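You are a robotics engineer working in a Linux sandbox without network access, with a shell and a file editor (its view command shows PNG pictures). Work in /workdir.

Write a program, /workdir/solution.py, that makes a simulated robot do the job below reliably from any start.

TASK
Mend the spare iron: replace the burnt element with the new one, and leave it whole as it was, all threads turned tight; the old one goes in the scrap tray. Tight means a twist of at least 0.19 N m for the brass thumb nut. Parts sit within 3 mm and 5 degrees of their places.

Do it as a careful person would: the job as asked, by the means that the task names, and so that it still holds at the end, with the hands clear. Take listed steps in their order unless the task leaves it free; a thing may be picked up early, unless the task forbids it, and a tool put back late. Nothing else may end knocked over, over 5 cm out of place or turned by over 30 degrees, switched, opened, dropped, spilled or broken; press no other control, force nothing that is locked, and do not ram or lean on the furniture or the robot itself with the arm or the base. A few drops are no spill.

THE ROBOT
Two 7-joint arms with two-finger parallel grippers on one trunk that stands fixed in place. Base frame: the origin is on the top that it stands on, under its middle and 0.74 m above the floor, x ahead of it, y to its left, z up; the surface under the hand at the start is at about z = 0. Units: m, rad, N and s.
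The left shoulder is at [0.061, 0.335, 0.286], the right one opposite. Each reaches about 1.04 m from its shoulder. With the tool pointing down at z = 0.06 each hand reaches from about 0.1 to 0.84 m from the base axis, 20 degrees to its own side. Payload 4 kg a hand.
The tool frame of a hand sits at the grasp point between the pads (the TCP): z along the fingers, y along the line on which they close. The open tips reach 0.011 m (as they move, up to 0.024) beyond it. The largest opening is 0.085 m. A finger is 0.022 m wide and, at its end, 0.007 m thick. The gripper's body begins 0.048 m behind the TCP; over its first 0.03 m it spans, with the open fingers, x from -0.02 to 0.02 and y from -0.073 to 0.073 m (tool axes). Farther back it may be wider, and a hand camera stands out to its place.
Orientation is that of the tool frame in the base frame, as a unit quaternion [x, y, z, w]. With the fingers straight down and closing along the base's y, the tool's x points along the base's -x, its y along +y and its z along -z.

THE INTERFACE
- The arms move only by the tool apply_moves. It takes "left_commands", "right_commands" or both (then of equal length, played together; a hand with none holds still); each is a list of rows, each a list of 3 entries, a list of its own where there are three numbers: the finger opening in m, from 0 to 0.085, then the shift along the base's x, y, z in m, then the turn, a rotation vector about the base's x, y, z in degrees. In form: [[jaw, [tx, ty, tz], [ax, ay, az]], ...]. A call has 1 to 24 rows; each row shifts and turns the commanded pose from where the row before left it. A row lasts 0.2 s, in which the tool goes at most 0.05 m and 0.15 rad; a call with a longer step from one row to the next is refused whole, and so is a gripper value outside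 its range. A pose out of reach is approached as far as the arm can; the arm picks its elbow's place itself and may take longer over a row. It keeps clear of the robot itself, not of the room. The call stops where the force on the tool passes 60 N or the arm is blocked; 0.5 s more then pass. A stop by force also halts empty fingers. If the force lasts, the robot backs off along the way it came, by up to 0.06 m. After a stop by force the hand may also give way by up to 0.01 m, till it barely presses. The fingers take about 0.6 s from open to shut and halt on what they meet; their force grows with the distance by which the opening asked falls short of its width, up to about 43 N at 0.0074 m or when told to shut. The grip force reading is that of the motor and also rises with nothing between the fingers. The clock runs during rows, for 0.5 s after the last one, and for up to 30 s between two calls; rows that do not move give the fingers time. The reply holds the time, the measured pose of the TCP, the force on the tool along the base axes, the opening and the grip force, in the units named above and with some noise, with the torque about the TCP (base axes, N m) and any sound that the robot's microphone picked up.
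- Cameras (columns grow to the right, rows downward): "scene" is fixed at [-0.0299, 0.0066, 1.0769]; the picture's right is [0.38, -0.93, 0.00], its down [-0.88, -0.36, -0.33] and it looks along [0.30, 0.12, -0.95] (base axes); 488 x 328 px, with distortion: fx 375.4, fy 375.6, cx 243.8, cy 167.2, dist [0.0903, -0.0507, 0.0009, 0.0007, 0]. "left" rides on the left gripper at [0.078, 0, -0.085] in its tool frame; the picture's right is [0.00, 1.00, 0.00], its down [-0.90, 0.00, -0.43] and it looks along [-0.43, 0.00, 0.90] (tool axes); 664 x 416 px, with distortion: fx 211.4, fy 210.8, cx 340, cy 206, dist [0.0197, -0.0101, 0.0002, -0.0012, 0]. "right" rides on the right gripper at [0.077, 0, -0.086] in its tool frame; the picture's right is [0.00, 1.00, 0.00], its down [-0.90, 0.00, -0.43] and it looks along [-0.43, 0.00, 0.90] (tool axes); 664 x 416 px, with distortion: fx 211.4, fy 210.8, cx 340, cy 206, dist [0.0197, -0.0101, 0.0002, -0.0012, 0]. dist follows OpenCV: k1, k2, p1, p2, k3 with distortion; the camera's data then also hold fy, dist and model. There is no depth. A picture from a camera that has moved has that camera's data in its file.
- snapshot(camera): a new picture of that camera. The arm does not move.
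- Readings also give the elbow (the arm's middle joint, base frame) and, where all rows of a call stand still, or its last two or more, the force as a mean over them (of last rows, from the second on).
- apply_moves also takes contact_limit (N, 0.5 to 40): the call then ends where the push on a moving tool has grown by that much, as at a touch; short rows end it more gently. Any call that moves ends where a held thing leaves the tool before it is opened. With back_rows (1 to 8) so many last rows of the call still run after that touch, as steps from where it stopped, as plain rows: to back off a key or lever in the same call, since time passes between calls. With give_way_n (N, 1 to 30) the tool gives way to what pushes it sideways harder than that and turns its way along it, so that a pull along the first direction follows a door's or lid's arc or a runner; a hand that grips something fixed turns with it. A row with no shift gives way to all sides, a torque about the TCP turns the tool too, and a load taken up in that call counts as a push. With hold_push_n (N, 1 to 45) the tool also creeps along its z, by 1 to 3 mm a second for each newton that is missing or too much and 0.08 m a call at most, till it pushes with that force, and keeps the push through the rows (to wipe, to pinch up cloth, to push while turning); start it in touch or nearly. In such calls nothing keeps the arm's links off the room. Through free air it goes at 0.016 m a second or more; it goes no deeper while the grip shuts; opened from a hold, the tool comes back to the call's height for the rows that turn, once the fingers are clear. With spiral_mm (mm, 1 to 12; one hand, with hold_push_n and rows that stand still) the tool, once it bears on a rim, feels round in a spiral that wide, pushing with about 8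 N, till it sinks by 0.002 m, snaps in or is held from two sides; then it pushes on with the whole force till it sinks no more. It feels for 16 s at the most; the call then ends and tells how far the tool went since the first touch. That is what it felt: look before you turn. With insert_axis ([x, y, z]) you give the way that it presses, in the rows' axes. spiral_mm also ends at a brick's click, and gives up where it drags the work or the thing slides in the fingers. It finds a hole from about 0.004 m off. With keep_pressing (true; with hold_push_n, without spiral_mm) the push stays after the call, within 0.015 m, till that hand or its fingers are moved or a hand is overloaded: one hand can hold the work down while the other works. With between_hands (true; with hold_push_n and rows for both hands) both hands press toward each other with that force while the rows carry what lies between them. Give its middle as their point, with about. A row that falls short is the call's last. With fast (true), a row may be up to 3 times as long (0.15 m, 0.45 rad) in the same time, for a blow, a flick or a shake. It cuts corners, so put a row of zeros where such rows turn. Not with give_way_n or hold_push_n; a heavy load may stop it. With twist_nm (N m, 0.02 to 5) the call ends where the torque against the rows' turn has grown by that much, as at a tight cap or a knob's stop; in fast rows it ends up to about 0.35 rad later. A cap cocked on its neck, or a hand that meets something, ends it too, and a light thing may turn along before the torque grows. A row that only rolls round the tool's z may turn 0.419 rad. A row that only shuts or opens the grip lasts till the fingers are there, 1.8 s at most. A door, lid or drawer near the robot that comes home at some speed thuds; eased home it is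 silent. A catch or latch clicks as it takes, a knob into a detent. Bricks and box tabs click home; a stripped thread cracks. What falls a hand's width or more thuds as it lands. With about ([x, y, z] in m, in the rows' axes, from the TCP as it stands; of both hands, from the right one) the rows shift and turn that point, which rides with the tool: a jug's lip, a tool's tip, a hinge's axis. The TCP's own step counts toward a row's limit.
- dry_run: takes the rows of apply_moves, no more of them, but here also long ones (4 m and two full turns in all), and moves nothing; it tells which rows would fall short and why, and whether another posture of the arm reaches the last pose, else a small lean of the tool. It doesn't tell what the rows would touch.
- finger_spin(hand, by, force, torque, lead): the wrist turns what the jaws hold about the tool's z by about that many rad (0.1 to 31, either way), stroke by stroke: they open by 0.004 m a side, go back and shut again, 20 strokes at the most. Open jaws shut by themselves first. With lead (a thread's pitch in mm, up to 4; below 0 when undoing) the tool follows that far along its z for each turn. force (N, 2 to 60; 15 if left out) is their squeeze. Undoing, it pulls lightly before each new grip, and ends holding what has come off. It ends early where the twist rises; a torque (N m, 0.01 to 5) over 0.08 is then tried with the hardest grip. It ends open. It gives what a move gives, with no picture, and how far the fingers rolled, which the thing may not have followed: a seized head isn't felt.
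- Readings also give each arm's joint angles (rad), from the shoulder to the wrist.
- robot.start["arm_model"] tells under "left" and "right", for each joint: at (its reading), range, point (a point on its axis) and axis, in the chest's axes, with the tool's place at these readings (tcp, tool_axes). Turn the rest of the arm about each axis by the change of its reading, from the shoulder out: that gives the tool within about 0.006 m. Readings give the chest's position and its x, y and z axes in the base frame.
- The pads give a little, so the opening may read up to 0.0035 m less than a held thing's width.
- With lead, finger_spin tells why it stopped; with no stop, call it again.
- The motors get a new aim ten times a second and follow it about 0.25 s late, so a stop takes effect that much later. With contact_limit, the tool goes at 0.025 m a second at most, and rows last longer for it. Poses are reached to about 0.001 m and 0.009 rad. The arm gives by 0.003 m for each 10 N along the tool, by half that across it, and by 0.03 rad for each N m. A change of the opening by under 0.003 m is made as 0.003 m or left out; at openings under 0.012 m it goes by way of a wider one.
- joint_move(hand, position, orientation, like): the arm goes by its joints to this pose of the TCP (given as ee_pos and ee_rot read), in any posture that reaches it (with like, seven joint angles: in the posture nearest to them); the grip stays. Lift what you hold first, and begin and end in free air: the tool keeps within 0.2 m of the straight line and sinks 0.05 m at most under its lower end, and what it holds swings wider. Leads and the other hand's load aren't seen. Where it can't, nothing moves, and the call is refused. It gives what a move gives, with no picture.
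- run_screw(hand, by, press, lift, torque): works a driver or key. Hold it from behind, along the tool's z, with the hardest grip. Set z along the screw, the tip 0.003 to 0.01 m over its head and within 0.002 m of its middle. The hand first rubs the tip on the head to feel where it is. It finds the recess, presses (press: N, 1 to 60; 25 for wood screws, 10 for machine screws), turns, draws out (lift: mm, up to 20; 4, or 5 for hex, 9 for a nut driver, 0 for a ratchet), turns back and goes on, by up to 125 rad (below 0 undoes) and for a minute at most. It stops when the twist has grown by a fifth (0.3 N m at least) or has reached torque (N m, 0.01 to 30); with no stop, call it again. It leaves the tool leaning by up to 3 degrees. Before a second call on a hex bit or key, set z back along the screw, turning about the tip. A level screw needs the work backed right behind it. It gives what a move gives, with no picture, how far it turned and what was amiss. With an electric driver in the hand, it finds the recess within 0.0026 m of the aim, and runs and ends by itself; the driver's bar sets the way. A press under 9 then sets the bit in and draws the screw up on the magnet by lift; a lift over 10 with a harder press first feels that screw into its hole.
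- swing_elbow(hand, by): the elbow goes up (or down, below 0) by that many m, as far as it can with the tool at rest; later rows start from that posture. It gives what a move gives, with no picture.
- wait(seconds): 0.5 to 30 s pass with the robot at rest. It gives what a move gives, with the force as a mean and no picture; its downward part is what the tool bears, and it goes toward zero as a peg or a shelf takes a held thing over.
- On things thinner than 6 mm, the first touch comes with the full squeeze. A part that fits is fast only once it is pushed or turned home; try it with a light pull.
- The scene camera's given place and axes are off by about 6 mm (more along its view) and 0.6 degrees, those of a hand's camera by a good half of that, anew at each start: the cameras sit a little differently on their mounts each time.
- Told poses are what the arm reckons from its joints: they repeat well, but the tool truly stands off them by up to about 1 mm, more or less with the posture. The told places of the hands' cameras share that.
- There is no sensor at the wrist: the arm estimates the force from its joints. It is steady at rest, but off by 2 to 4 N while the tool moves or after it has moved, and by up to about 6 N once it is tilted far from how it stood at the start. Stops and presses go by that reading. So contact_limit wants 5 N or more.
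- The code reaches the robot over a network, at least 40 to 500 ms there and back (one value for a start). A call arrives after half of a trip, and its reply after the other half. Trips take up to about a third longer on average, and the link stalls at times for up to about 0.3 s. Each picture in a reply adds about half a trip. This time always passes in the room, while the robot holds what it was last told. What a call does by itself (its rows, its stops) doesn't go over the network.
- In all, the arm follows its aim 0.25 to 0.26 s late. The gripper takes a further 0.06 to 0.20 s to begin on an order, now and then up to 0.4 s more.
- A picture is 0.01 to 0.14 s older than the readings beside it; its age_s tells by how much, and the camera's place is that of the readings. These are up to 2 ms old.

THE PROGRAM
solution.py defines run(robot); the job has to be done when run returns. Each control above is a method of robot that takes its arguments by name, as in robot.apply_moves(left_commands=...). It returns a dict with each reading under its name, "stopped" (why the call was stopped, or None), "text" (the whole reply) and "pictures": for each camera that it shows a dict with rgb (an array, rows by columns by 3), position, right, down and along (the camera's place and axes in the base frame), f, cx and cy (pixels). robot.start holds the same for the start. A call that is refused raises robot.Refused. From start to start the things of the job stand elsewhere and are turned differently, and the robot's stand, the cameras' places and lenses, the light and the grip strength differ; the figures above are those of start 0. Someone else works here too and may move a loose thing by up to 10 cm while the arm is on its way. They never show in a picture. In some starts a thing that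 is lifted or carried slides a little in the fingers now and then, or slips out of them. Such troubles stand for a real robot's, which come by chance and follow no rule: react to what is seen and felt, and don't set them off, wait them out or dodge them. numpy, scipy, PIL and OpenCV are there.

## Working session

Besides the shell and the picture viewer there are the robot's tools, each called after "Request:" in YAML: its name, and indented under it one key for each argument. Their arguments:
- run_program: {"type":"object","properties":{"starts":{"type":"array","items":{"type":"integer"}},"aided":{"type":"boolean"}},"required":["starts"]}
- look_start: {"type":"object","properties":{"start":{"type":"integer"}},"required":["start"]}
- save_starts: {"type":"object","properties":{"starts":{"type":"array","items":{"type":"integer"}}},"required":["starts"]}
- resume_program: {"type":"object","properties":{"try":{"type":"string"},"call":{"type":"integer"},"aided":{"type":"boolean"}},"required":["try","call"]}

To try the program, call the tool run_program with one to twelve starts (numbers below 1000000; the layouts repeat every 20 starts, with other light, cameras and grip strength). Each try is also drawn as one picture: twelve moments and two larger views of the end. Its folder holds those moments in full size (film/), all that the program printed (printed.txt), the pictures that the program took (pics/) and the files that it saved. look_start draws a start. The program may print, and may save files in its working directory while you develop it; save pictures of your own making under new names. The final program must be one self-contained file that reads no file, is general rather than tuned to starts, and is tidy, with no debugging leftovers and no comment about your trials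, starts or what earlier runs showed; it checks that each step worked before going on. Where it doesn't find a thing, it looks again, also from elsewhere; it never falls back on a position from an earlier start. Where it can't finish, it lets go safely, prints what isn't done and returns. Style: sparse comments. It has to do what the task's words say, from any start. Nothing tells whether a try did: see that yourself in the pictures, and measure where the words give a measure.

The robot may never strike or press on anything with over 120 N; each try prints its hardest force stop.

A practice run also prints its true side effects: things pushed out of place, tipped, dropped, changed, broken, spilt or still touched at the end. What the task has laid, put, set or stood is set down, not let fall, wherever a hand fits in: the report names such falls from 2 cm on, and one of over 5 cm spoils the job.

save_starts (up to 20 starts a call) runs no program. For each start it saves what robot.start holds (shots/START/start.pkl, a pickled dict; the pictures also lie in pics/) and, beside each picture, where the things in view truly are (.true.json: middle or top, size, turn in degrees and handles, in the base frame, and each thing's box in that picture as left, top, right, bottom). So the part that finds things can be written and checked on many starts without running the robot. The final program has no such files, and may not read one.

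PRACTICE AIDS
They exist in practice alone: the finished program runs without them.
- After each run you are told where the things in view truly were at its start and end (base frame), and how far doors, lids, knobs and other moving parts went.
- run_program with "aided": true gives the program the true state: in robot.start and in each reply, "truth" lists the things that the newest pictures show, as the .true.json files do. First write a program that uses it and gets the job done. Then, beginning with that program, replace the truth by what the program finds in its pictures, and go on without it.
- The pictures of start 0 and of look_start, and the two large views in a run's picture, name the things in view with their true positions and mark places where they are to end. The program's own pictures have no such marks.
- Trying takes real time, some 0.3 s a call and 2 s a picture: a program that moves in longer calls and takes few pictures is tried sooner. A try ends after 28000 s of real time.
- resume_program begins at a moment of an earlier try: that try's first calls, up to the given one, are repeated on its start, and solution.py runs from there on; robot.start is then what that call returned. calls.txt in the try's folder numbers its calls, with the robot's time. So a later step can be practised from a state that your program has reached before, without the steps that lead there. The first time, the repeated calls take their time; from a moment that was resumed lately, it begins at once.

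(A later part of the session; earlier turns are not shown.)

View /workdir/v/scenes_a.png

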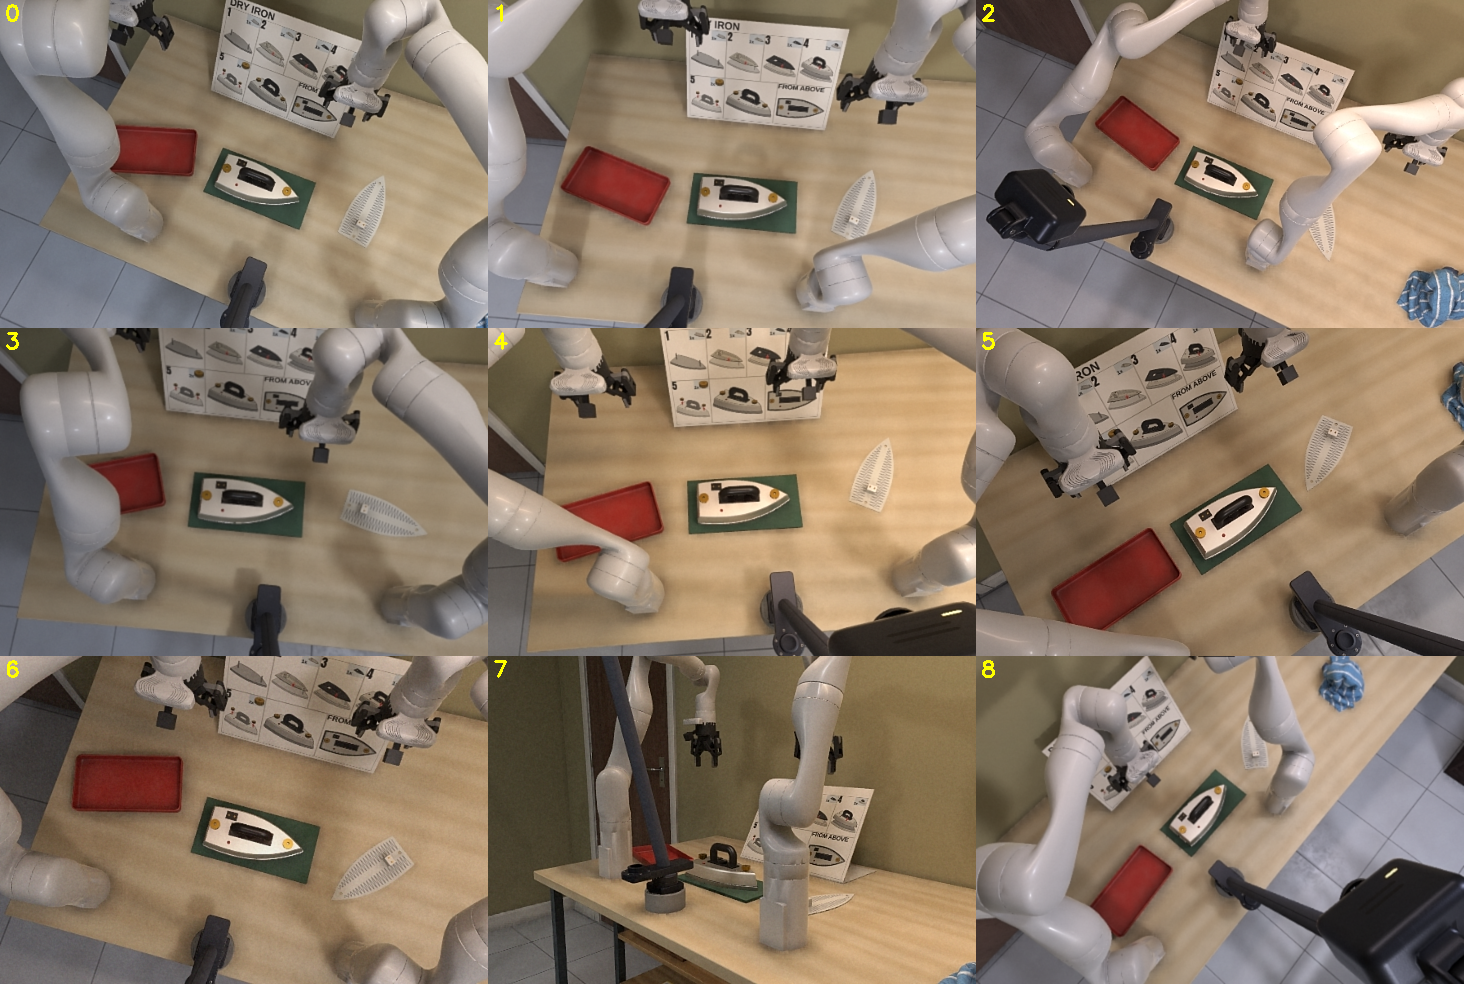

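View /workdir/v/scenes_b.png

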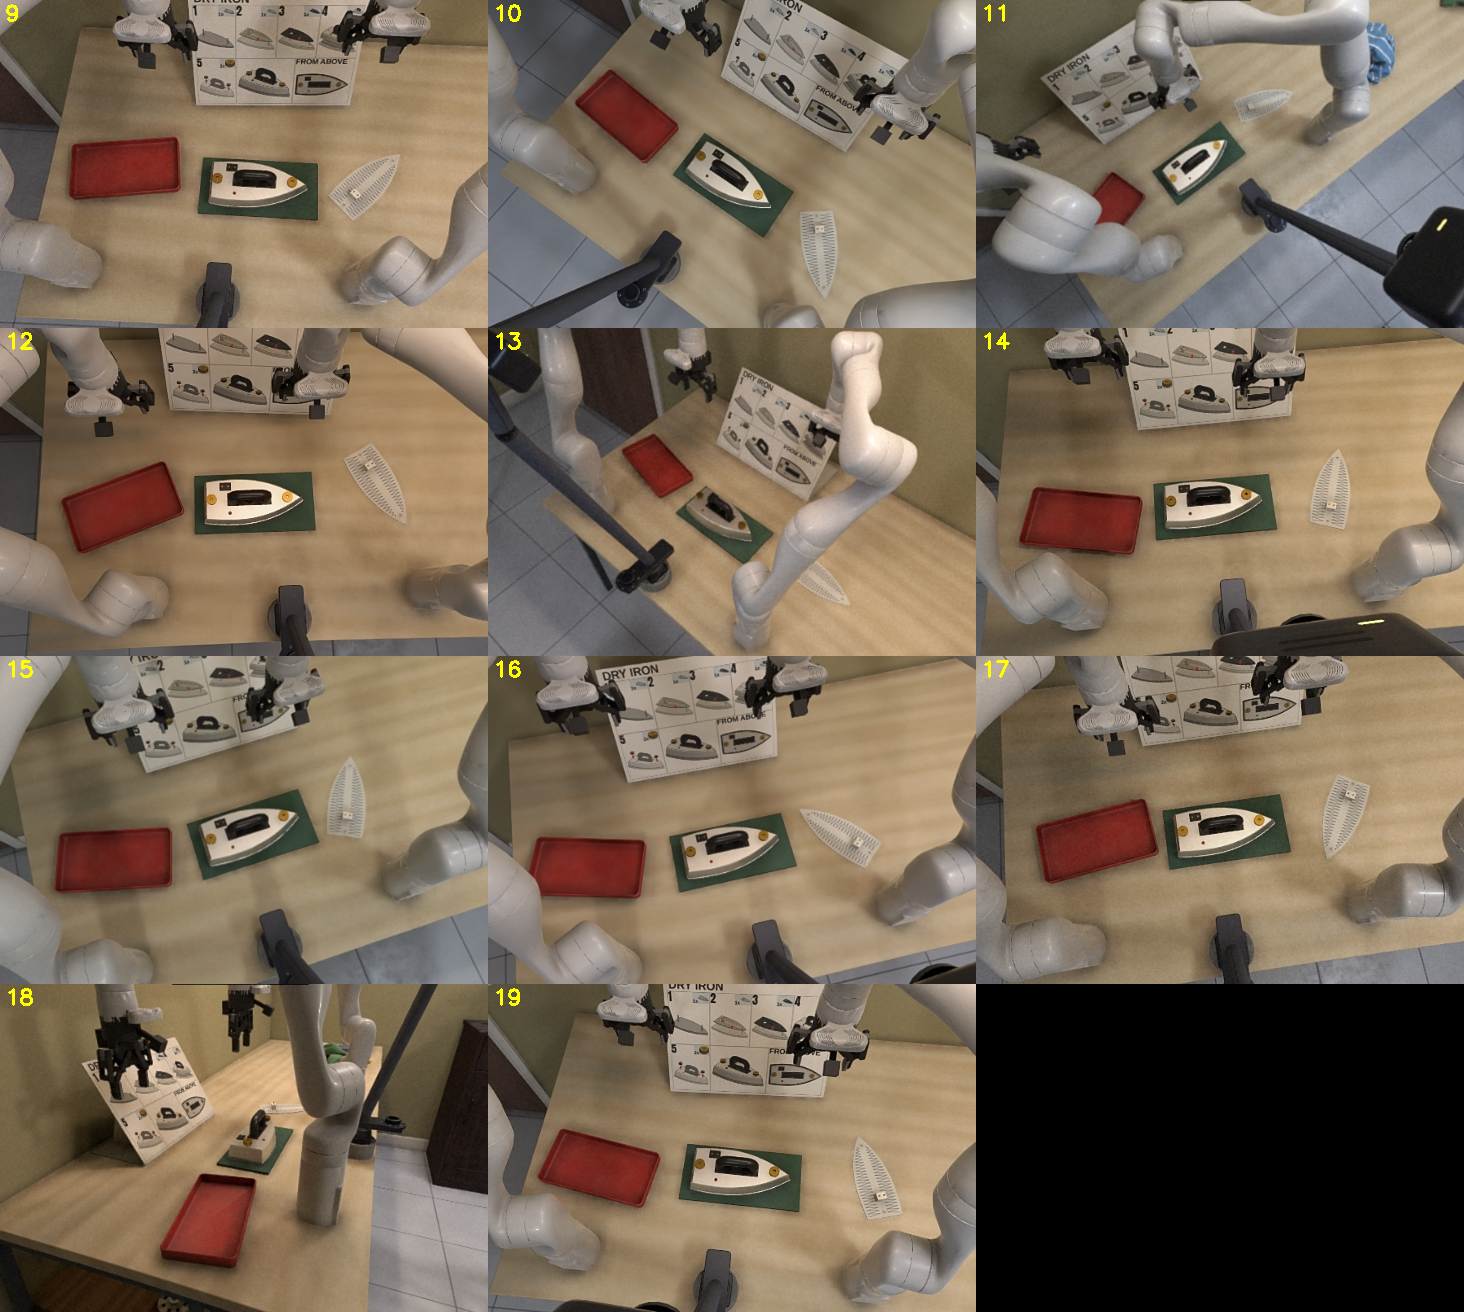

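```bash
cd /workdir; python3 -c "
import json,pickle
for i in range(20):
    d={}
    for c in ['scene','left','right']:
        for t in json.load(open(f'shots/{i}/pics/000_{c}.true.json'))['things']:
            k=t['name']+str(t.get('centre',t.get('top')))
            d[k]=t
    s=pickle.load(open(f'shots/{i}/start.pkl','rb'))
    print('---',i, s['left_ee_pos'],s['left_ee_rot'],s['right_ee_pos'],s['right_ee_rot'],s['chest position'], s['pictures']['left']['f'],s['pictures']['right']['f'])
    for k in sorted(d):
        t=d[k]
        if 'centre' in t: print('   ',t['name'],t['centre'],t['size'],t['yaw'],t.get('foot_top_z'), {a:b for a,b in t.items() if a not in ('name','centre','size','yaw','foot_top_z','box','tilt')})
"
```

```text
--- 0 [0.4446, 0.4425, 0.3009] [0.0, 1.0, 0.0, 0.001] [0.4544, -0.0673, 0.2786] [-0.001, 1.0, 0.0, 0.0] [0.0001, -0.0001, 0.2857] 211.4 211.4
    brass thumb nut [0.28, -0.008, 0.064] [0.025, 0.025, 0.014] -90.0 [0.057, 0.071] {}
    brass thumb nut [0.28, 0.173, 0.064] [0.025, 0.025, 0.014] -90.0 [0.057, 0.071] {}
    iron cover [0.28, 0.072, 0.072] [0.243, 0.111, 0.1] -90.0 [0.022, 0.122] {}
    iron leaflet [0.615, 0.121, 0.133] [0.42, 0.193, 0.265] -92.0 [0.0, 0.265] {}
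    new element [0.344, -0.241, 0.012] [0.222, 0.095, 0.024] -9.0 [0.0, 0.024] {}
    rubber service mat [0.28, 0.07, 0.005] [0.3, 0.15, 0.009] -90.0 [0.0, 0.009] {}
    scrap tray [0.261, 0.416, 0.014] [0.27, 0.145, 0.028] -71.0 [0.0, 0.028] {}
    soleplate [0.28, 0.072, 0.038] [0.247, 0.115, 0.058] -90.0 [0.009, 0.067] {}
--- 1 [0.5404, 0.0504, 0.3489] [0.0, 1.0, 0.001, -0.001] [0.399, -0.3693, 0.3538] [0.001, 1.0, 0.0, 0.001] [-0.0002, -0.0001, 0.2858] 211.4 211.4
    brass thumb nut [0.28, -0.027, 0.064] [0.025, 0.025, 0.014] -90.0 [0.057, 0.071] {}
    brass thumb nut [0.28, -0.208, 0.064] [0.025, 0.025, 0.014] -90.0 [0.057, 0.071] {}
    iron cover [0.28, -0.128, 0.072] [0.243, 0.111, 0.1] -90.0 [0.022, 0.122] {}
    iron leaflet [0.63, -0.148, 0.133] [0.42, 0.193, 0.265] -91.0 [0.0, 0.265] {}
    new element [0.312, -0.454, 0.012] [0.222, 0.095, 0.024] -21.0 [0.0, 0.024] {}
    rubber service mat [0.28, -0.13, 0.005] [0.3, 0.15, 0.009] -90.0 [0.0, 0.009] {}
    soleplate [0.28, -0.128, 0.038] [0.247, 0.115, 0.058] -90.0 [0.009, 0.067] {}
--- 2 [0.5392, -0.0683, 0.3251] [0.0, 1.0, 0.0, 0.0] [0.4331, -0.5785, 0.2755] [0.0, 1.0, 0.0, 0.0] [-0.0001, 0.0002, 0.2859] 211.4 211.4
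    brass thumb nut [0.23, -0.027, 0.064] [0.025, 0.025, 0.014] -90.0 [0.057, 0.071] {}
    brass thumb nut [0.23, -0.208, 0.064] [0.025, 0.025, 0.014] -90.0 [0.057, 0.071] {}
    iron cover [0.23, -0.128, 0.072] [0.243, 0.111, 0.1] -90.0 [0.022, 0.122] {}
    iron leaflet [0.574, -0.162, 0.133] [0.42, 0.193, 0.265] -90.0 [0.0, 0.265] {}
    new element [0.224, -0.479, 0.012] [0.222, 0.095, 0.024] -149.0 [0.0, 0.024] {}
    rubber service mat [0.23, -0.13, 0.005] [0.3, 0.15, 0.009] -90.0 [0.0, 0.009] {}
    soleplate [0.23, -0.128, 0.038] [0.247, 0.115, 0.058] -90.0 [0.009, 0.067] {}
--- 3 [0.5201, 0.3609, 0.3253] [0.0, 1.0, 0.0, 0.0] [0.3725, -0.0526, 0.3108] [0.0, 1.0, 0.0, 0.0] [-0.0001, -0.0, 0.2858] 211.4 211.4
    brass thumb nut [0.28, -0.008, 0.064] [0.025, 0.025, 0.014] -90.0 [0.057, 0.071] {}
    brass thumb nut [0.28, 0.173, 0.064] [0.025, 0.025, 0.014] -90.0 [0.057, 0.071] {}
    iron cover [0.28, 0.072, 0.072] [0.243, 0.111, 0.1] -90.0 [0.022, 0.122] {}
    iron leaflet [0.618, 0.107, 0.133] [0.42, 0.193, 0.265] -91.0 [0.0, 0.265] {}
    new element [0.276, -0.294, 0.012] [0.222, 0.095, 0.024] -106.0 [0.0, 0.024] {}
    rubber service mat [0.28, 0.07, 0.005] [0.3, 0.15, 0.009] -90.0 [0.0, 0.009] {}
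    scrap tray [0.286, 0.432, 0.014] [0.27, 0.145, 0.028] -73.0 [0.0, 0.028] {}
    soleplate [0.28, 0.072, 0.038] [0.247, 0.115, 0.058] -90.0 [0.009, 0.067] {}
--- 4 [0.4096, 0.3575, 0.3238] [-0.001, 1.0, 0.0, 0.0] [0.4561, -0.059, 0.2682] [-0.001, 1.0, 0.0, 0.0] [0.0, -0.0001, 0.2857] 211.4 211.4
    brass thumb nut [0.28, -0.008, 0.064] [0.025, 0.025, 0.014] -90.0 [0.057, 0.071] {}
    brass thumb nut [0.28, 0.173, 0.064] [0.025, 0.025, 0.014] -90.0 [0.057, 0.071] {}
    iron cover [0.28, 0.072, 0.072] [0.243, 0.111, 0.1] -90.0 [0.022, 0.122] {}
    iron leaflet [0.622, 0.043, 0.133] [0.42, 0.193, 0.265] -90.0 [0.0, 0.265] {}
    new element [0.352, -0.299, 0.012] [0.222, 0.095, 0.024] -27.0 [0.0, 0.024] {}
    rubber service mat [0.28, 0.07, 0.005] [0.3, 0.15, 0.009] -90.0 [0.0, 0.009] {}
    scrap tray [0.252, 0.43, 0.014] [0.27, 0.145, 0.028] -76.0 [0.0, 0.028] {}
    soleplate [0.28, 0.072, 0.038] [0.247, 0.115, 0.058] -90.0 [0.009, 0.067] {}
--- 5 [0.3893, 0.2454, 0.3503] [-0.001, 1.0, -0.001, 0.001] [0.4414, -0.1278, 0.2908] [-0.001, 1.0, 0.0, 0.0] [-0.0001, 0.0, 0.2859] 211.4 211.4
    brass thumb nut [0.28, -0.058, 0.064] [0.025, 0.025, 0.014] -90.0 [0.057, 0.071] {}
    brass thumb nut [0.28, 0.123, 0.064] [0.025, 0.025, 0.014] -90.0 [0.057, 0.071] {}
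    iron cover [0.28, 0.022, 0.072] [0.243, 0.111, 0.1] -90.0 [0.022, 0.122] {}
    iron leaflet [0.626, 0.058, 0.133] [0.42, 0.193, 0.265] -89.0 [0.0, 0.265] {}
    new element [0.298, -0.265, 0.012] [0.222, 0.095, 0.024] 122.0 [0.0, 0.024] {}
    rubber service mat [0.28, 0.02, 0.005] [0.3, 0.15, 0.009] -90.0 [0.0, 0.009] {}
    scrap tray [0.294, 0.345, 0.014] [0.27, 0.145, 0.028] -89.0 [0.0, 0.028] {}
    soleplate [0.28, 0.022, 0.038] [0.247, 0.115, 0.058] -90.0 [0.009, 0.067] {}
--- 6 [0.4352, 0.1481, 0.3439] [0.0, 1.0, 0.0, 0.0] [0.4947, -0.2255, 0.2883] [0.0, 1.0, 0.0, 0.001] [-0.0, 0.0, 0.2858] 211.4 211.4
    brass thumb nut [0.28, -0.108, 0.064] [0.025, 0.025, 0.014] -90.0 [0.057, 0.071] {}
    brass thumb nut [0.28, 0.073, 0.064] [0.025, 0.025, 0.014] -90.0 [0.057, 0.071] {}
    iron cover [0.28, -0.028, 0.072] [0.243, 0.111, 0.1] -90.0 [0.022, 0.122] {}
    iron leaflet [0.626, -0.069, 0.133] [0.42, 0.193, 0.265] -90.0 [0.0, 0.265] {}
    new element [0.268, -0.319, 0.012] [0.222, 0.095, 0.024] 139.0 [0.0, 0.024] {}
    rubber service mat [0.28, -0.03, 0.005] [0.3, 0.15, 0.009] -90.0 [0.0, 0.009] {}
    scrap tray [0.333, 0.321, 0.014] [0.27, 0.145, 0.028] -76.0 [0.0, 0.028] {}
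    soleplate [0.28, -0.028, 0.038] [0.247, 0.115, 0.058] -90.0 [0.009, 0.067] {}
--- 7 [0.4666, 0.3717, 0.3295] [0.0, 1.0, 0.001, 0.001] [0.4392, -0.137, 0.3274] [-0.001, 1.0, 0.0, 0.0] [-0.0, 0.0001, 0.2859] 211.4 211.4
    brass thumb nut [0.23, -0.058, 0.064] [0.025, 0.025, 0.014] -90.0 [0.057, 0.071] {}
    brass thumb nut [0.23, 0.123, 0.064] [0.025, 0.025, 0.014] -90.0 [0.057, 0.071] {}
    iron cover [0.23, 0.022, 0.072] [0.243, 0.111, 0.1] -90.0 [0.022, 0.122] {}
    iron leaflet [0.568, -0.008, 0.133] [0.42, 0.193, 0.265] -91.0 [0.0, 0.265] {}
    new element [0.306, -0.262, 0.012] [0.222, 0.095, 0.024] -12.0 [0.0, 0.024] {}
    rubber service mat [0.23, 0.02, 0.005] [0.3, 0.15, 0.009] -90.0 [0.0, 0.009] {}
    scrap tray [0.252, 0.375, 0.014] [0.27, 0.145, 0.028] -107.0 [0.0, 0.028] {}
    soleplate [0.23, 0.022, 0.038] [0.247, 0.115, 0.058] -90.0 [0.009, 0.067] {}
--- 8 [0.3739, -0.0422, 0.2781] [-0.001, 1.0, 0.0, -0.001] [0.5025, -0.4582, 0.2948] [-0.001, 1.0, 0.0, 0.001] [-0.0, 0.0001, 0.2857] 211.4 211.4
    brass thumb nut [0.23, -0.027, 0.064] [0.025, 0.025, 0.014] -90.0 [0.057, 0.071] {}
    brass thumb nut [0.23, -0.208, 0.064] [0.025, 0.025, 0.014] -90.0 [0.057, 0.071] {}
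    iron cover [0.23, -0.128, 0.072] [0.243, 0.111, 0.1] -90.0 [0.022, 0.122] {}
    iron leaflet [0.574, -0.13, 0.133] [0.42, 0.193, 0.265] -90.0 [0.0, 0.265] {}
    new element [0.273, -0.459, 0.012] [0.222, 0.095, 0.024] -43.0 [0.0, 0.024] {}
    rubber service mat [0.23, -0.13, 0.005] [0.3, 0.15, 0.009] -90.0 [0.0, 0.009] {}
    scrap tray [0.233, 0.227, 0.014] [0.27, 0.145, 0.028] -85.0 [0.0, 0.028] {}
    soleplate [0.23, -0.128, 0.038] [0.247, 0.115, 0.058] -90.0 [0.009, 0.067] {}
--- 9 [0.4409, 0.1312, 0.3324] [0.0, 1.0, 0.0, 0.0] [0.4679, -0.2769, 0.3449] [0.0, 1.0, 0.0, 0.0] [-0.0002, -0.0001, 0.2859] 211.4 211.4
    brass thumb nut [0.28, -0.158, 0.064] [0.025, 0.025, 0.014] -90.0 [0.057, 0.071] {}
    brass thumb nut [0.28, 0.023, 0.064] [0.025, 0.025, 0.014] -90.0 [0.057, 0.071] {}
    iron cover [0.28, -0.078, 0.072] [0.243, 0.111, 0.1] -90.0 [0.022, 0.122] {}
    iron leaflet [0.615, -0.101, 0.133] [0.42, 0.193, 0.265] -87.0 [0.0, 0.265] {}
    new element [0.318, -0.365, 0.012] [0.222, 0.095, 0.024] -45.0 [0.0, 0.024] {}
    rubber service mat [0.28, -0.08, 0.005] [0.3, 0.15, 0.009] -90.0 [0.0, 0.009] {}
    scrap tray [0.311, 0.262, 0.014] [0.27, 0.145, 0.028] -82.0 [0.0, 0.028] {}
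    soleplate [0.28, -0.078, 0.038] [0.247, 0.115, 0.058] -90.0 [0.009, 0.067] {}
--- 10 [0.4225, 0.181, 0.3194] [-0.001, 1.0, 0.001, -0.001] [0.485, -0.2451, 0.3308] [0.0, 1.0, 0.0, 0.001] [-0.0, 0.0001, 0.2858] 211.4 211.4
    brass thumb nut [0.28, -0.108, 0.064] [0.025, 0.025, 0.014] -90.0 [0.057, 0.071] {}
    brass thumb nut [0.28, 0.073, 0.064] [0.025, 0.025, 0.014] -90.0 [0.057, 0.071] {}
    iron cover [0.28, -0.028, 0.072] [0.243, 0.111, 0.1] -90.0 [0.022, 0.122] {}
    iron leaflet [0.626, -0.024, 0.133] [0.42, 0.193, 0.265] -89.0 [0.0, 0.265] {}
    new element [0.255, -0.323, 0.012] [0.222, 0.095, 0.024] -143.0 [0.0, 0.024] {}
    rubber service mat [0.28, -0.03, 0.005] [0.3, 0.15, 0.009] -90.0 [0.0, 0.009] {}
    scrap tray [0.269, 0.326, 0.014] [0.27, 0.145, 0.028] -96.0 [0.0, 0.028] {}
    soleplate [0.28, -0.028, 0.038] [0.247, 0.115, 0.058] -90.0 [0.009, 0.067] {}
--- 11 [0.4343, 0.4411, 0.3214] [0.0, 1.0, 0.0, 0.0] [0.3758, 0.0226, 0.2544] [-0.001, 1.0, 0.001, 0.001] [0.0001, -0.0001, 0.2858] 211.4 211.4
    brass thumb nut [0.23, -0.008, 0.064] [0.025, 0.025, 0.014] -90.0 [0.057, 0.071] {}
    brass thumb nut [0.23, 0.173, 0.064] [0.025, 0.025, 0.014] -90.0 [0.057, 0.071] {}
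    iron cover [0.23, 0.072, 0.072] [0.243, 0.111, 0.1] -90.0 [0.022, 0.122] {}
    iron leaflet [0.573, 0.081, 0.133] [0.42, 0.193, 0.265] -92.0 [0.0, 0.265] {}
    new element [0.26, -0.255, 0.012] [0.222, 0.095, 0.024] -108.0 [0.0, 0.024] {}
    rubber service mat [0.23, 0.07, 0.005] [0.3, 0.15, 0.009] -90.0 [0.0, 0.009] {}
    scrap tray [0.277, 0.432, 0.014] [0.27, 0.145, 0.028] -74.0 [0.0, 0.028] {}
    soleplate [0.23, 0.072, 0.038] [0.247, 0.115, 0.058] -90.0 [0.009, 0.067] {}
--- 12 [0.4295, 0.3344, 0.2721] [-0.002, 1.0, 0.0, 0.001] [0.4583, -0.0395, 0.2475] [0.0, 1.0, 0.0, 0.0] [0.0, 0.0, 0.2858] 211.4 211.4
    brass thumb nut [0.28, -0.008, 0.064] [0.025, 0.025, 0.014] -90.0 [0.057, 0.071] {}
    brass thumb nut [0.28, 0.173, 0.064] [0.025, 0.025, 0.014] -90.0 [0.057, 0.071] {}
    iron cover [0.28, 0.072, 0.072] [0.243, 0.111, 0.1] -90.0 [0.022, 0.122] {}
    iron leaflet [0.617, 0.065, 0.133] [0.42, 0.193, 0.265] -94.0 [0.0, 0.265] {}
    new element [0.308, -0.253, 0.012] [0.222, 0.095, 0.024] -152.0 [0.0, 0.024] {}
    rubber service mat [0.28, 0.07, 0.005] [0.3, 0.15, 0.009] -90.0 [0.0, 0.009] {}
    scrap tray [0.28, 0.394, 0.014] [0.27, 0.145, 0.028] -70.0 [0.0, 0.028] {}
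    soleplate [0.28, 0.072, 0.038] [0.247, 0.115, 0.058] -90.0 [0.009, 0.067] {}
--- 13 [0.4198, 0.1873, 0.3424] [0.0, 1.0, 0.0, 0.0] [0.4839, -0.2488, 0.3367] [0.0, 1.0, 0.0, 0.002] [0.0001, 0.0002, 0.2857] 211.4 211.4
    brass thumb nut [0.28, -0.108, 0.064] [0.025, 0.025, 0.014] -90.0 [0.057, 0.071] {}
    brass thumb nut [0.28, 0.073, 0.064] [0.025, 0.025, 0.014] -90.0 [0.057, 0.071] {}
    iron cover [0.28, -0.028, 0.072] [0.243, 0.111, 0.1] -90.0 [0.022, 0.122] {}
    iron leaflet [0.626, 0.02, 0.133] [0.42, 0.193, 0.265] -91.0 [0.0, 0.265] {}
    new element [0.309, -0.385, 0.012] [0.222, 0.095, 0.024] -94.0 [0.0, 0.024] {}
    rubber service mat [0.28, -0.03, 0.005] [0.3, 0.15, 0.009] -90.0 [0.0, 0.009] {}
    scrap tray [0.309, 0.318, 0.014] [0.27, 0.145, 0.028] -102.0 [0.0, 0.028] {}
    soleplate [0.28, -0.028, 0.038] [0.247, 0.115, 0.058] -90.0 [0.009, 0.067] {}
--- 14 [0.4856, 0.2437, 0.2899] [-0.001, 1.0, 0.0, 0.0] [0.4464, -0.1086, 0.2491] [0.001, 1.0, 0.001, 0.0] [-0.0001, 0.0, 0.286] 211.4 211.4
    brass thumb nut [0.28, -0.058, 0.064] [0.025, 0.025, 0.014] -90.0 [0.057, 0.071] {}
    brass thumb nut [0.28, 0.123, 0.064] [0.025, 0.025, 0.014] -90.0 [0.057, 0.071] {}
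    iron cover [0.28, 0.022, 0.072] [0.243, 0.111, 0.1] -90.0 [0.022, 0.122] {}
    iron leaflet [0.618, -0.003, 0.133] [0.42, 0.193, 0.265] -89.0 [0.0, 0.265] {}
    new element [0.309, -0.29, 0.012] [0.222, 0.095, 0.024] -19.0 [0.0, 0.024] {}
    rubber service mat [0.28, 0.02, 0.005] [0.3, 0.15, 0.009] -90.0 [0.0, 0.009] {}
    scrap tray [0.269, 0.343, 0.014] [0.27, 0.145, 0.028] -101.0 [0.0, 0.028] {}
    soleplate [0.28, 0.022, 0.038] [0.247, 0.115, 0.058] -90.0 [0.009, 0.067] {}
--- 15 [0.437, 0.1438, 0.3345] [-0.001, 1.0, 0.0, 0.0] [0.4369, -0.1431, 0.2642] [0.0, 1.0, 0.0, 0.0] [-0.0001, 0.0001, 0.2855] 211.4 211.4
    brass thumb nut [0.28, -0.108, 0.064] [0.025, 0.025, 0.014] -90.0 [0.057, 0.071] {}
    brass thumb nut [0.28, 0.073, 0.064] [0.025, 0.025, 0.014] -90.0 [0.057, 0.071] {}
    iron cover [0.28, -0.028, 0.072] [0.243, 0.111, 0.1] -90.0 [0.022, 0.122] {}
    iron leaflet [0.62, -0.03, 0.133] [0.42, 0.193, 0.265] -90.0 [0.0, 0.265] {}
    new element [0.3, -0.294, 0.012] [0.222, 0.095, 0.024] -26.0 [0.0, 0.024] {}
    rubber service mat [0.28, -0.03, 0.005] [0.3, 0.15, 0.009] -90.0 [0.0, 0.009] {}
    scrap tray [0.318, 0.307, 0.014] [0.27, 0.145, 0.028] -105.0 [0.0, 0.028] {}
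    soleplate [0.28, -0.028, 0.038] [0.247, 0.115, 0.058] -90.0 [0.009, 0.067] {}
--- 16 [0.4795, 0.2561, 0.3448] [0.0, 1.0, 0.0, 0.001] [0.4446, -0.1165, 0.3301] [-0.001, 1.0, 0.0, 0.0] [0.0, -0.0001, 0.2857] 211.4 211.4
    brass thumb nut [0.28, -0.058, 0.064] [0.025, 0.025, 0.014] -90.0 [0.057, 0.071] {}
    brass thumb nut [0.28, 0.123, 0.064] [0.025, 0.025, 0.014] -90.0 [0.057, 0.071] {}
    iron cover [0.28, 0.022, 0.072] [0.243, 0.111, 0.1] -90.0 [0.022, 0.122] {}
    iron leaflet [0.628, 0.04, 0.133] [0.42, 0.193, 0.265] -91.0 [0.0, 0.265] {}
    new element [0.273, -0.253, 0.012] [0.222, 0.095, 0.024] 41.0 [0.0, 0.024] {}
    rubber service mat [0.28, 0.02, 0.005] [0.3, 0.15, 0.009] -90.0 [0.0, 0.009] {}
    scrap tray [0.316, 0.377, 0.014] [0.27, 0.145, 0.028] -105.0 [0.0, 0.028] {}
    soleplate [0.28, 0.022, 0.038] [0.247, 0.115, 0.058] -90.0 [0.009, 0.067] {}
--- 17 [0.4353, 0.1489, 0.2887] [-0.001, 1.0, 0.0, 0.0] [0.4291, -0.1651, 0.3527] [0.001, 1.0, 0.0, -0.001] [-0.0, 0.0, 0.2858] 211.4 211.4
    brass thumb nut [0.28, -0.108, 0.064] [0.025, 0.025, 0.014] -90.0 [0.057, 0.071] {}
    brass thumb nut [0.28, 0.073, 0.064] [0.025, 0.025, 0.014] -90.0 [0.057, 0.071] {}
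    iron cover [0.28, -0.028, 0.072] [0.243, 0.111, 0.1] -90.0 [0.022, 0.122] {}
    iron leaflet [0.633, -0.059, 0.133] [0.42, 0.193, 0.265] -90.0 [0.0, 0.265] {}
    new element [0.269, -0.318, 0.012] [0.222, 0.095, 0.024] 150.0 [0.0, 0.024] {}
    rubber service mat [0.28, -0.03, 0.005] [0.3, 0.15, 0.009] -90.0 [0.0, 0.009] {}
    scrap tray [0.3, 0.282, 0.014] [0.27, 0.145, 0.028] -83.0 [0.0, 0.028] {}
    soleplate [0.28, -0.028, 0.038] [0.247, 0.115, 0.058] -90.0 [0.009, 0.067] {}
--- 18 [0.4861, 0.3613, 0.2485] [0.0, 1.0, 0.0, 0.0] [0.3749, -0.0304, 0.2776] [0.0, 1.0, 0.0, 0.0] [0.0003, -0.0, 0.2857] 211.4 211.4
    brass thumb nut [0.28, -0.008, 0.064] [0.025, 0.025, 0.014] -90.0 [0.057, 0.071] {}
    brass thumb nut [0.28, 0.173, 0.064] [0.025, 0.025, 0.014] -90.0 [0.057, 0.071] {}
    iron cover [0.28, 0.072, 0.072] [0.243, 0.111, 0.1] -90.0 [0.022, 0.122] {}
    iron leaflet [0.62, 0.077, 0.133] [0.42, 0.193, 0.265] -93.0 [0.0, 0.265] {}
    new element [0.268, -0.281, 0.012] [0.222, 0.095, 0.024] -153.0 [0.0, 0.024] {}
    rubber service mat [0.28, 0.07, 0.005] [0.3, 0.15, 0.009] -90.0 [0.0, 0.009] {}
    scrap tray [0.264, 0.429, 0.014] [0.27, 0.145, 0.028] -80.0 [0.0, 0.028] {}
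    soleplate [0.28, 0.072, 0.038] [0.247, 0.115, 0.058] -90.0 [0.009, 0.067] {}
--- 19 [0.4974, 0.2173, 0.2509] [0.001, 1.0, 0.0, 0.001] [0.4279, -0.1684, 0.3161] [0.0, 1.0, 0.0, 0.0] [0.0001, -0.0, 0.2857] 211.4 211.4
    brass thumb nut [0.28, -0.108, 0.064] [0.025, 0.025, 0.014] -90.0 [0.057, 0.071] {}
    brass thumb nut [0.28, 0.073, 0.064] [0.025, 0.025, 0.014] -90.0 [0.057, 0.071] {}
    iron cover [0.28, -0.028, 0.072] [0.243, 0.111, 0.1] -90.0 [0.022, 0.122] {}
    iron leaflet [0.616, -0.015, 0.133] [0.42, 0.193, 0.265] -87.0 [0.0, 0.265] {}
    new element [0.322, -0.356, 0.012] [0.222, 0.095, 0.024] 17.0 [0.0, 0.024] {}
    rubber service mat [0.28, -0.03, 0.005] [0.3, 0.15, 0.009] -90.0 [0.0, 0.009] {}
    scrap tray [0.263, 0.325, 0.014] [0.27, 0.145, 0.028] -99.0 [0.0, 0.028] {}
    soleplate [0.28, -0.028, 0.038] [0.247, 0.115, 0.058] -90.0 [0.009, 0.067] {}
```

```bash
cd /workdir; mkdir -p dev; cat > dev/base.py <<'EOF'
import numpy as np, cv2, pickle
from scipy.spatial.transform import Rotation as Rot

DOWN = np.array([[-1., 0, 0], [0, 1, 0], [0, 0, -1]])

def Rz(a):
    return Rot.from_euler('z', a, degrees=True).as_matrix()
def Ry(a):
    return Rot.from_euler('y', a, degrees=True).as_matrix()
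def Rx(a):
    return Rot.from_euler('x', a, degrees=True).as_matrix()

class Arm:
    def __init__(self, robot, side):
        self.robot, self.side = robot, side
        self.take(robot.start)
        self.jaw = min(0.085, self.width)
    def take(self, r):
        s = self.side
        self.r = r
        self.p = np.array(r[s + '_ee_pos'], float)
        self.R = Rot.from_quat(r[s + '_ee_rot']).as_matrix()
        self.width = r[s + '_grip_width']
        self.force = np.array(r[s + '_wrist_force'], float)
        self.torque = np.array(r[s + '_ft_torque'], float)
        self.q = np.array(r[s + '_joint angles'], float)
        return r
    def rows(self, rows, **kw):
        return self.take(self.robot.apply_moves(**{self.side + '_commands': rows}, **kw))
    def go(self, p=None, R=None, jaw=None, step=0.04, still=0, **kw):
        p = self.p if p is None else np.array(p, float)
        R = self.R if R is None else R
        if jaw is not None: self.jaw = jaw
        d = p - self.p
        rv = Rot.from_matrix(R @ self.R.T).as_rotvec()
        n = int(max(1, np.ceil(np.linalg.norm(d) / step), np.ceil(np.linalg.norm(rv) / 0.14)))
        rows = [[self.jaw, (d / n).tolist(), np.degrees(rv / n).tolist()]] * n + [[self.jaw, [0, 0, 0], [0, 0, 0]]] * still
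        for i in range(0, len(rows), 24):
            r = self.rows(rows[i:i + 24], **kw)
            if r['stopped']: break
        return r
    def show(self, tag=''):
        e = Rot.from_matrix(self.R @ DOWN.T).as_euler('xyz', degrees=True)
        print(tag, self.side, 't', self.r['time'], 'p', self.p.round(4), 'e', e.round(2), 'w', self.width, 'gf', self.r[self.side + '_finger_force'], 'F', self.force, 'T', self.torque, 'q', self.q.round(2), 'stop', self.r['stopped'])
    def snap(self, name=None, cam=None):
        r = self.robot.snapshot(camera=cam or self.side)
        pic = r['pictures'][cam or self.side]
        if name:
            pickle.dump({'pic': pic, 'p': self.p, 'R': self.R, 'truth': r.get('truth'), 'w': self.width}, open(name + '.pkl', 'wb'))
        return pic
EOF
cat > dev/e1.py <<'EOF'
def run(robot):
    print(robot.start.keys())
    print(robot.start.get('truth'))
    L, R = Arm(robot, 'left'), Arm(robot, 'right')
    r = R.go([0.42, 0.12, 0.25], Ry(-25) @ DOWN)
    print(r['text']); print(r.keys(), list(r.get('pictures', {}).keys()))
    R.show(); R.snap('leaf0')
    for i, (y, x, z) in enumerate([(0.23, 0.60, 0.27), (0.12, 0.60, 0.27), (0.01, 0.60, 0.27), (0.01, 0.52, 0.17), (0.12, 0.52, 0.17), (0.23, 0.52, 0.17)]):
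        if i == 0: L.go([0.40, 0.55, 0.32])
        R.go([x, y, z], Ry(-25) @ DOWN); R.show(); R.snap('leaf%d' % (i + 1))
    R.go([0.32, 0.07, 0.22], Ry(25) @ DOWN); R.show(); R.snap('iron0')
    R.go([0.31, 0.17, 0.13], DOWN); R.show(); R.snap('iron1')
    R.go([0.31, 0.17, 0.17], DOWN)
    R.go([0.31, -0.008, 0.17], DOWN)
    R.go([0.31, -0.008, 0.12], DOWN); R.show(); R.snap('iron2')
    R.go([0.31, -0.008, 0.2], DOWN)
    R.go([0.37, -0.24, 0.14], Ry(25) @ DOWN); R.show(); R.snap('el0')
    R.go([0.33, -0.24, 0.06], DOWN); R.show(); r = robot.snapshot(camera='right'); print(r['text'], r.keys())
    R.snap('el1')
    R.go([0.33, -0.24, 0.2], DOWN)
EOF
cat dev/base.py dev/e1.py > solution.py
```

```text
(no output)
```

Request:
run_program:
  starts: [0]
  aided: true

```text
start 0: the program ran to its end; ended at 36 s after 30 calls; force stops 0; side effects: none; picture: runs/002_start0/film.png
truly, at the start (base frame, m): new element middle [0.344, -0.241, 0.012], turned -9.0 degrees; iron cover middle [0.28, 0.072, 0.072], turned -90.0 degrees; brass thumb nut middle [0.28, 0.173, 0.064], turned -90.0 degrees; brass thumb nut middle [0.28, -0.008, 0.064], turned -90.0 degrees; scrap tray top [0.261, 0.416, 0.004], turned -71.0 degrees; iron leaflet middle [0.615, 0.121, 0.133], turned -92.0 degrees; scrap tray middle [0.261, 0.416, 0.014], turned -71.0 degrees; rubber service mat middle [0.28, 0.07, 0.005], turned -90.0 degrees; soleplate middle [0.28, 0.072, 0.038], turned -90.0 degrees
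truly, at the end (base frame, m): new element middle [0.344, -0.241, 0.012], turned -9.0 degrees; iron cover middle [0.28, 0.072, 0.072], turned -90.0 degrees; brass thumb nut middle [0.28, 0.173, 0.064], turned -90.0 degrees; brass thumb nut middle [0.28, -0.008, 0.064], turned -90.0 degrees; scrap tray top [0.261, 0.416, 0.004], turned -71.0 degrees; scrap tray middle [0.261, 0.416, 0.014], turned -71.0 degrees; rubber service mat middle [0.28, 0.07, 0.005], turned -90.0 degrees; soleplate middle [0.28, 0.072, 0.038], turned -90.0 degrees
, 'left_grip_width', 'left_finger_force', 'left_joint angles', 'left_elbow', 'right_ee_pos', 'right_ee_rot', 'right_wrist_force', 'right_ft_torque', 'right_grip_width', 'right_finger_force', 'right_joint angles', 'right_elbow', "right joints allow a turn about the tool's z of", 'chest position', 'chest axes', 'truth', 'pictures']) []
 right t 1.6 p [0.4201 0.1206 0.2499] e [ -0.25 -25.07   0.05] w 0.0853 gf 0.1 F [-1.4  0.5  0.2] T [ 0.02 -0.11 -0.01] q [ 0.93  0.56 -0.28  1.41  0.62  1.09  1.72] stop None
 right t 6.4 p [0.5957 0.2262 0.2696] e [  0.34 -25.18   0.04] w 0.0853 gf 0.0 F [-0.7  0.9 -1.2] T [ 0.07 -0.08 -0.23] q [ 0.94  1.2  -0.25  0.03  0.6   1.64  2.27] stop None
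 right t 9.3 p [0.5989 0.1215 0.2695] e [ -0.15 -24.96   0.15] w 0.0853 gf 0.1 F [0.  1.2 1.4] T [-0.02  0.2   0.01] q [ 0.72  0.8  -0.3   0.89  0.58  1.23  2.11] stop None
 right t 11.0 p [0.6008 0.0091 0.2701] e [  0.33 -25.07  -0.43] w 0.0853 gf 0.1 F [ 0.   1.1 -1.1] T [ 0.02  0.19 -0.17] q [ 0.51  0.6  -0.33  1.27  0.56  1.02  2.15] stop None
 right t 13.6 p [0.52   0.0096 0.1704] e [  0.1  -24.82   0.1 ] w 0.0853 gf 0.2 F [-0.5  0.4  0.1] T [0.17 0.03 0.08] q [ 0.63  0.58 -0.25  1.66  0.7   0.73  1.83] stop None
 right t 15.4 p [0.5198 0.1197 0.1704] e [ -0.03 -25.07   0.12] w 0.0853 gf 0.0 F [-1.6  1.4 -0.3] T [ 0.03 -0.04 -0.2 ] q [ 0.79  0.75 -0.26  1.33  0.69  0.93  1.8 ] stop None
 right t 17.0 p [0.5208 0.2305 0.1691] e [ -0.37 -24.96   0.08] w 0.0853 gf 0.0 F [-1.7 -0.1 -2.1] T [ 0.23 -0.18 -0.1 ] q [ 0.95  0.98 -0.25  0.83  0.64  1.19  1.87] stop None
 right t 20.2 p [0.3192 0.0697 0.2201] e [ 0.07 24.96 -0.22] w 0.0853 gf 0.1 F [1.6 1.4 1.6] T [-0.11  0.04 -0.17] q [ 0.48  0.77 -0.64  1.24  0.06  1.48  2.11] stop None
 right t 22.8 p [0.3104 0.1698 0.1308] e [-0.    0.23 -0.11] w 0.0853 gf 0.0 F [-1.9  1.3  2.2] T [-0.04 -0.17 -0.17] q [ 0.86  0.8  -0.46  1.33  0.36  1.1   1.78] stop None
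 right t 27.7 p [ 0.3088 -0.0084  0.1197] e [0.23 0.   0.  ] w 0.0853 gf 0.0 F [0.8 0.1 2.4] T [ 0.06  0.2  -0.15] q [ 0.58  0.53 -0.46  1.91  0.32  0.78  1.92] stop None
 right t 31.6 p [ 0.3706 -0.2407  0.1404] e [ 0.1  25.29 -0.1 ] w 0.0853 gf 0.0 F [-0.6  1.8  1.7] T [-0.21 -0.27  0.03] q [-0.12  0.63 -0.48  1.76  0.14  1.23  2.73] stop None
 right t 33.6 p [ 0.3295 -0.2391  0.0595] e [-0.   -0.23  0.34] w 0.0853 gf 0.1 F [0.3 0.1 0.6] T [ 0.22  0.08 -0.03] q [-0.02  0.49 -0.45  2.35  0.57  0.39  2.23] stop None
taken dict_keys(['stopped', 'text', 'taken', 'truth', 'pictures'])
```

```bash
cd /workdir; ls runs/002_start0 runs/002_start0/*/; cat runs/002_start0/calls.txt | cut -c1-200; head -c 5000 runs/002_start0/printed.txt
```

```text
runs/002_start0:
calls.txt
el0.pkl
el1.pkl
film
film.png
iron0.pkl
iron1.pkl
iron2.pkl
leaf0.pkl
leaf1.pkl
leaf2.pkl
leaf3.pkl
leaf4.pkl
leaf5.pkl
leaf6.pkl
pics
printed.txt
solution.py

runs/002_start0/film/:
00_0s.png
01_6s.png
02_6s.png
03_14s.png
04_14s.png
05_20s.png
06_20s.png
07_27s.png
08_27s.png
09_32s.png
10_32s.png
11_36s.png

runs/002_start0/pics/:
000_left.json
000_left.png
000_right.json
000_right.png
000_scene.json
000_scene.png
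002_right.json
002_right.png
006_right.json
006_right.png
008_right.json
008_right.png
010_right.json
010_right.png
013_right.json
013_right.png
015_right.json
015_right.png
017_right.json
017_right.png
020_right.json
020_right.png
022_right.json
022_right.png
027_right.json
027_right.png
030_right.json
030_right.png
033_right.json
033_right.png
034_right.json
034_right.png
1 1.6 s apply_moves
2 1.8 s snapshot
3 4.0 s apply_moves
4 6.4 s apply_moves
5 6.6 s snapshot
6 9.3 s apply_moves
7 9.5 s snapshot
8 11.0 s apply_moves
9 11.2 s snapshot
10 13.6 s apply_moves
11 13.8 s snapshot
12 15.4 s apply_moves
13 15.6 s snapshot
14 17.0 s apply_moves
15 17.2 s snapshot
16 20.2 s apply_moves
17 20.4 s snapshot
18 22.8 s apply_moves
19 22.9 s snapshot
20 24.1 s apply_moves
21 26.6 s apply_moves
22 27.7 s apply_moves
23 27.9 s snapshot
24 29.3 s apply_moves
25 31.6 s apply_moves
26 31.8 s snapshot
27 33.6 s apply_moves
28 33.8 s snapshot
29 34.1 s snapshot
30 35.7 s apply_moves
dict_keys(['stopped', 'text', 'time', 'left_ee_pos', 'left_ee_rot', 'left_wrist_force', 'left_ft_torque', 'left_grip_width', 'left_finger_force', 'left_joint angles', 'left_elbow', 'right_ee_pos', 'right_ee_rot', 'right_wrist_force', 'right_ft_torque', 'right_grip_width', 'right_finger_force', 'right_joint angles', 'right_elbow', 'chest position', 'chest axes', 'truth', 'pictures', 'arm_model'])
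[{'name': 'new element', 'centre': [0.344, -0.241, 0.012], 'size': [0.222, 0.095, 0.024], 'yaw': -9.0, 'tilt': 0, 'foot_top_z': [0.0, 0.024]}, {'name': 'iron cover', 'centre': [0.28, 0.072, 0.072], 'size': [0.243, 0.111, 0.1], 'yaw': -90.0, 'tilt': 0, 'foot_top_z': [0.022, 0.122]}, {'name': 'brass thumb nut', 'centre': [0.28, 0.173, 0.064], 'size': [0.025, 0.025, 0.014], 'yaw': -90.0, 'tilt': 0, 'foot_top_z': [0.057, 0.071]}, {'name': 'brass thumb nut', 'centre': [0.28, -0.008, 0.064], 'size': [0.025, 0.025, 0.014], 'yaw': -90.0, 'tilt': 0, 'foot_top_z': [0.057, 0.071]}, {'name': 'scrap tray', 'top': [0.261, 0.416, 0.004], 'size': [0.264, 0.139], 'yaw': -71.0}, {'name': 'iron leaflet', 'centre': [0.615, 0.121, 0.133], 'size': [0.42, 0.193, 0.265], 'yaw': -92.0, 'tilt': 0, 'foot_top_z': [0.0, 0.265]}, {'name': 'scrap tray', 'centre': [0.261, 0.416, 0.014], 'size': [0.27, 0.145, 0.028], 'yaw': -71.0, 'tilt': 0, 'foot_top_z': [0.0, 0.028]}, {'name': 'rubber service mat', 'centre': [0.28, 0.07, 0.005], 'size': [0.3, 0.15, 0.009], 'yaw': -90.0, 'tilt': 0, 'foot_top_z': [0.0, 0.009]}, {'name': 'soleplate', 'centre': [0.28, 0.072, 0.038], 'size': [0.247, 0.115, 0.058], 'yaw': -90.0, 'tilt': 0, 'foot_top_z': [0.009, 0.067]}]
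time: 1.6
left_ee_pos: [0.4446, 0.4425, 0.3009]
left_ee_rot: [0.0, 1.0, 0.0, 0.001]
left_wrist_force: [0.0, 0.0, 0.0]
left_ft_torque: [0.0, 0.0, 0.0]
left_grip_width: 0.0853
left_finger_force: 0.0
left_joint angles: [0.124, 0.246, 0.531, 1.625, -0.127, 1.306, -2.716]
left_elbow: [0.1649, 0.3229, 0.6929]
right_ee_pos: [0.4201, 0.1206, 0.2499]
right_ee_rot: [0.0, 0.976, -0.002, 0.217]
right_wrist_force: [-1.4, 0.5, 0.2]
right_ft_torque: [0.02, -0.11, -0.01]
right_grip_width: 0.0853
right_finger_force: 0.1
right_joint angles: [0.93, 0.557, -0.279, 1.408, 0.623, 1.094, 1.717]
right_elbow: [0.1958, -0.1561, 0.644]
right joints allow a turn about the tool's z of: [5.934, -1.571]
chest position: [0.0001, -0.0001, 0.2857]
chest axes: [[1.0, 0.0, 0.0], [0.0, 1.0, 0.0], [0.0, 0.0, 1.0]]
dict_keys(['stopped', 'text', 'time', 'left_ee_pos', 'left_ee_rot', 'left_wrist_force', 'left_ft_torque', 'left_grip_width', 'left_finger_force', 'left_joint angles', 'left_elbow', 'right_ee_pos', 'right_ee_rot', 'right_wrist_force', 'right_ft_torque', 'right_grip_width', 'right_finger_force', 'right_joint angles', 'right_elbow', "right joints allow a turn about the tool's z of", 'chest position', 'chest axes', 'truth', 'pictures']) []
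 right t 1.6 p [0.4201 0.1206 0.2499] e [ -0.25 -25.07   0.05] w 0.0853 gf 0.1 F [-1.4  0.5  0.2] T [ 0.02 -0.11 -0.01] q [ 0.93  0.56 -0.28  1.41  0.62  1.09  1.72] stop None
 right t 6.4 p [0.5957 0.2262 0.2696] e [  0.34 -25.18   0.04] w 0.0853 gf 0.0 F [-0.7  0.9 -1.2] T [ 0.07 -0.08 -0.23] q [ 0.94  1.2  -0.25  0.03  0.6   1.64  2.27] stop None
 right t 9.3 p [0.5989 0.1215 0.2695] e [ -0.15 -24.96   0.15] w 0.0853 gf 0.1 F [0.  1.2 1.4] T [-0.02  0.2   0.01] q [ 0.72  0.8  -0.3   0.89  0.58  1.23  2.11] stop None
 right t 11.0 p [0.6008 0.0091 0.2701] e [  0.33 -25.07  -0.43] w 0.0853 gf 0.1 F [ 0.   1.1 -1.1] T [ 0.02  0.19 -0.17] q [ 0.51  0.6  -0.33  1.27  0.56  1.02  2.15] stop None
 right t 13.6 p [0.52   0.0096 0.1704] e [  0.1  -24.82   0.1 ] w 0.0853 gf 0.2 F [-0.5  0.4  0.1] T [0.17 0.03 0.08] q [ 0.63  0.58 -0.25  1.66  0.7   0.73  1.83] stop None
 right t 15.4 p [0.5198 0.1197 0.1704] e [ -0.03 -25.07   0.12] w 0.0853 gf 0.0 F [-1.6  1.4 -0.3] T [ 0.03 -0.04 -0.2 ] q [ 0.79  0.75 -0.26  1.33  0.69  0.93  1.8 ] stop None
 right t 17.0 p [0.5208 0.2305 0.1691] e [ -0.37 -24.96   0.08] w 0.0853 gf 0.0 F [-1.7 -0.1 -2.1] T [ 0.23 -0.18 -0.1 ] q [ 0.95  0.98 -0.25  0.83  0.64  1.19  1.87] stop None
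 right t 20.2 p [0.3192 0.0697 0.2201] e [ 0.07 24.96 -0.22] w 0.0853 gf 0.1 F [1.6 1.4 1.6] T [-0.11  0.04 -0.17] q [ 0.48  0.77 -0.64  1.24  0.06  1.48  2.11] stop None
 right t 22.8 p [0.3104 0.1698 0.1308] e [-0.    0.23 -0.11] w 0.0853 gf 0.0 F [-1.9  1.3  2.2] T [-0.04 -0.17 -0.17] q [ 0.86  0.8  -0.46  1.33  0.36  1.1   1.78] stop None
 right t 27.7 p [ 0.3088 -0.0084  0.1197] e [0.23 0.   0.  ] w 0.0853 gf 0.0 F [0.8 0.1 2.4] T [ 0.06  0.2  -0.15] q [ 0.58  0.53 -0.46  1.91  0.32  0.78  1.92] stop None
 right t 31.6 p [ 0.3706 -0.2407  0.1404] e [ 0.1  25.29 -0.1 ] w 0.0853 gf 0.0 F [-0.6  1.8  1.7] T [-0.21 -0.27  0.03] q [-0.12  0.63 -0.48  1.76  0.14  1.23  2.73] stop None
 right t 33.6 p [ 0.3295 -0.2391  0.0595] e [-0.   -0.23  0.34] w 0.0853 gf 0.1 F [0.3 0.1 0.6] T [ 0.22  0.08 -0.03] q [-0.02  0.49 -0.45  2.35  0.57  0.39  2.23] stop None
taken dict_keys(['stopped', 'text', 'ta
```

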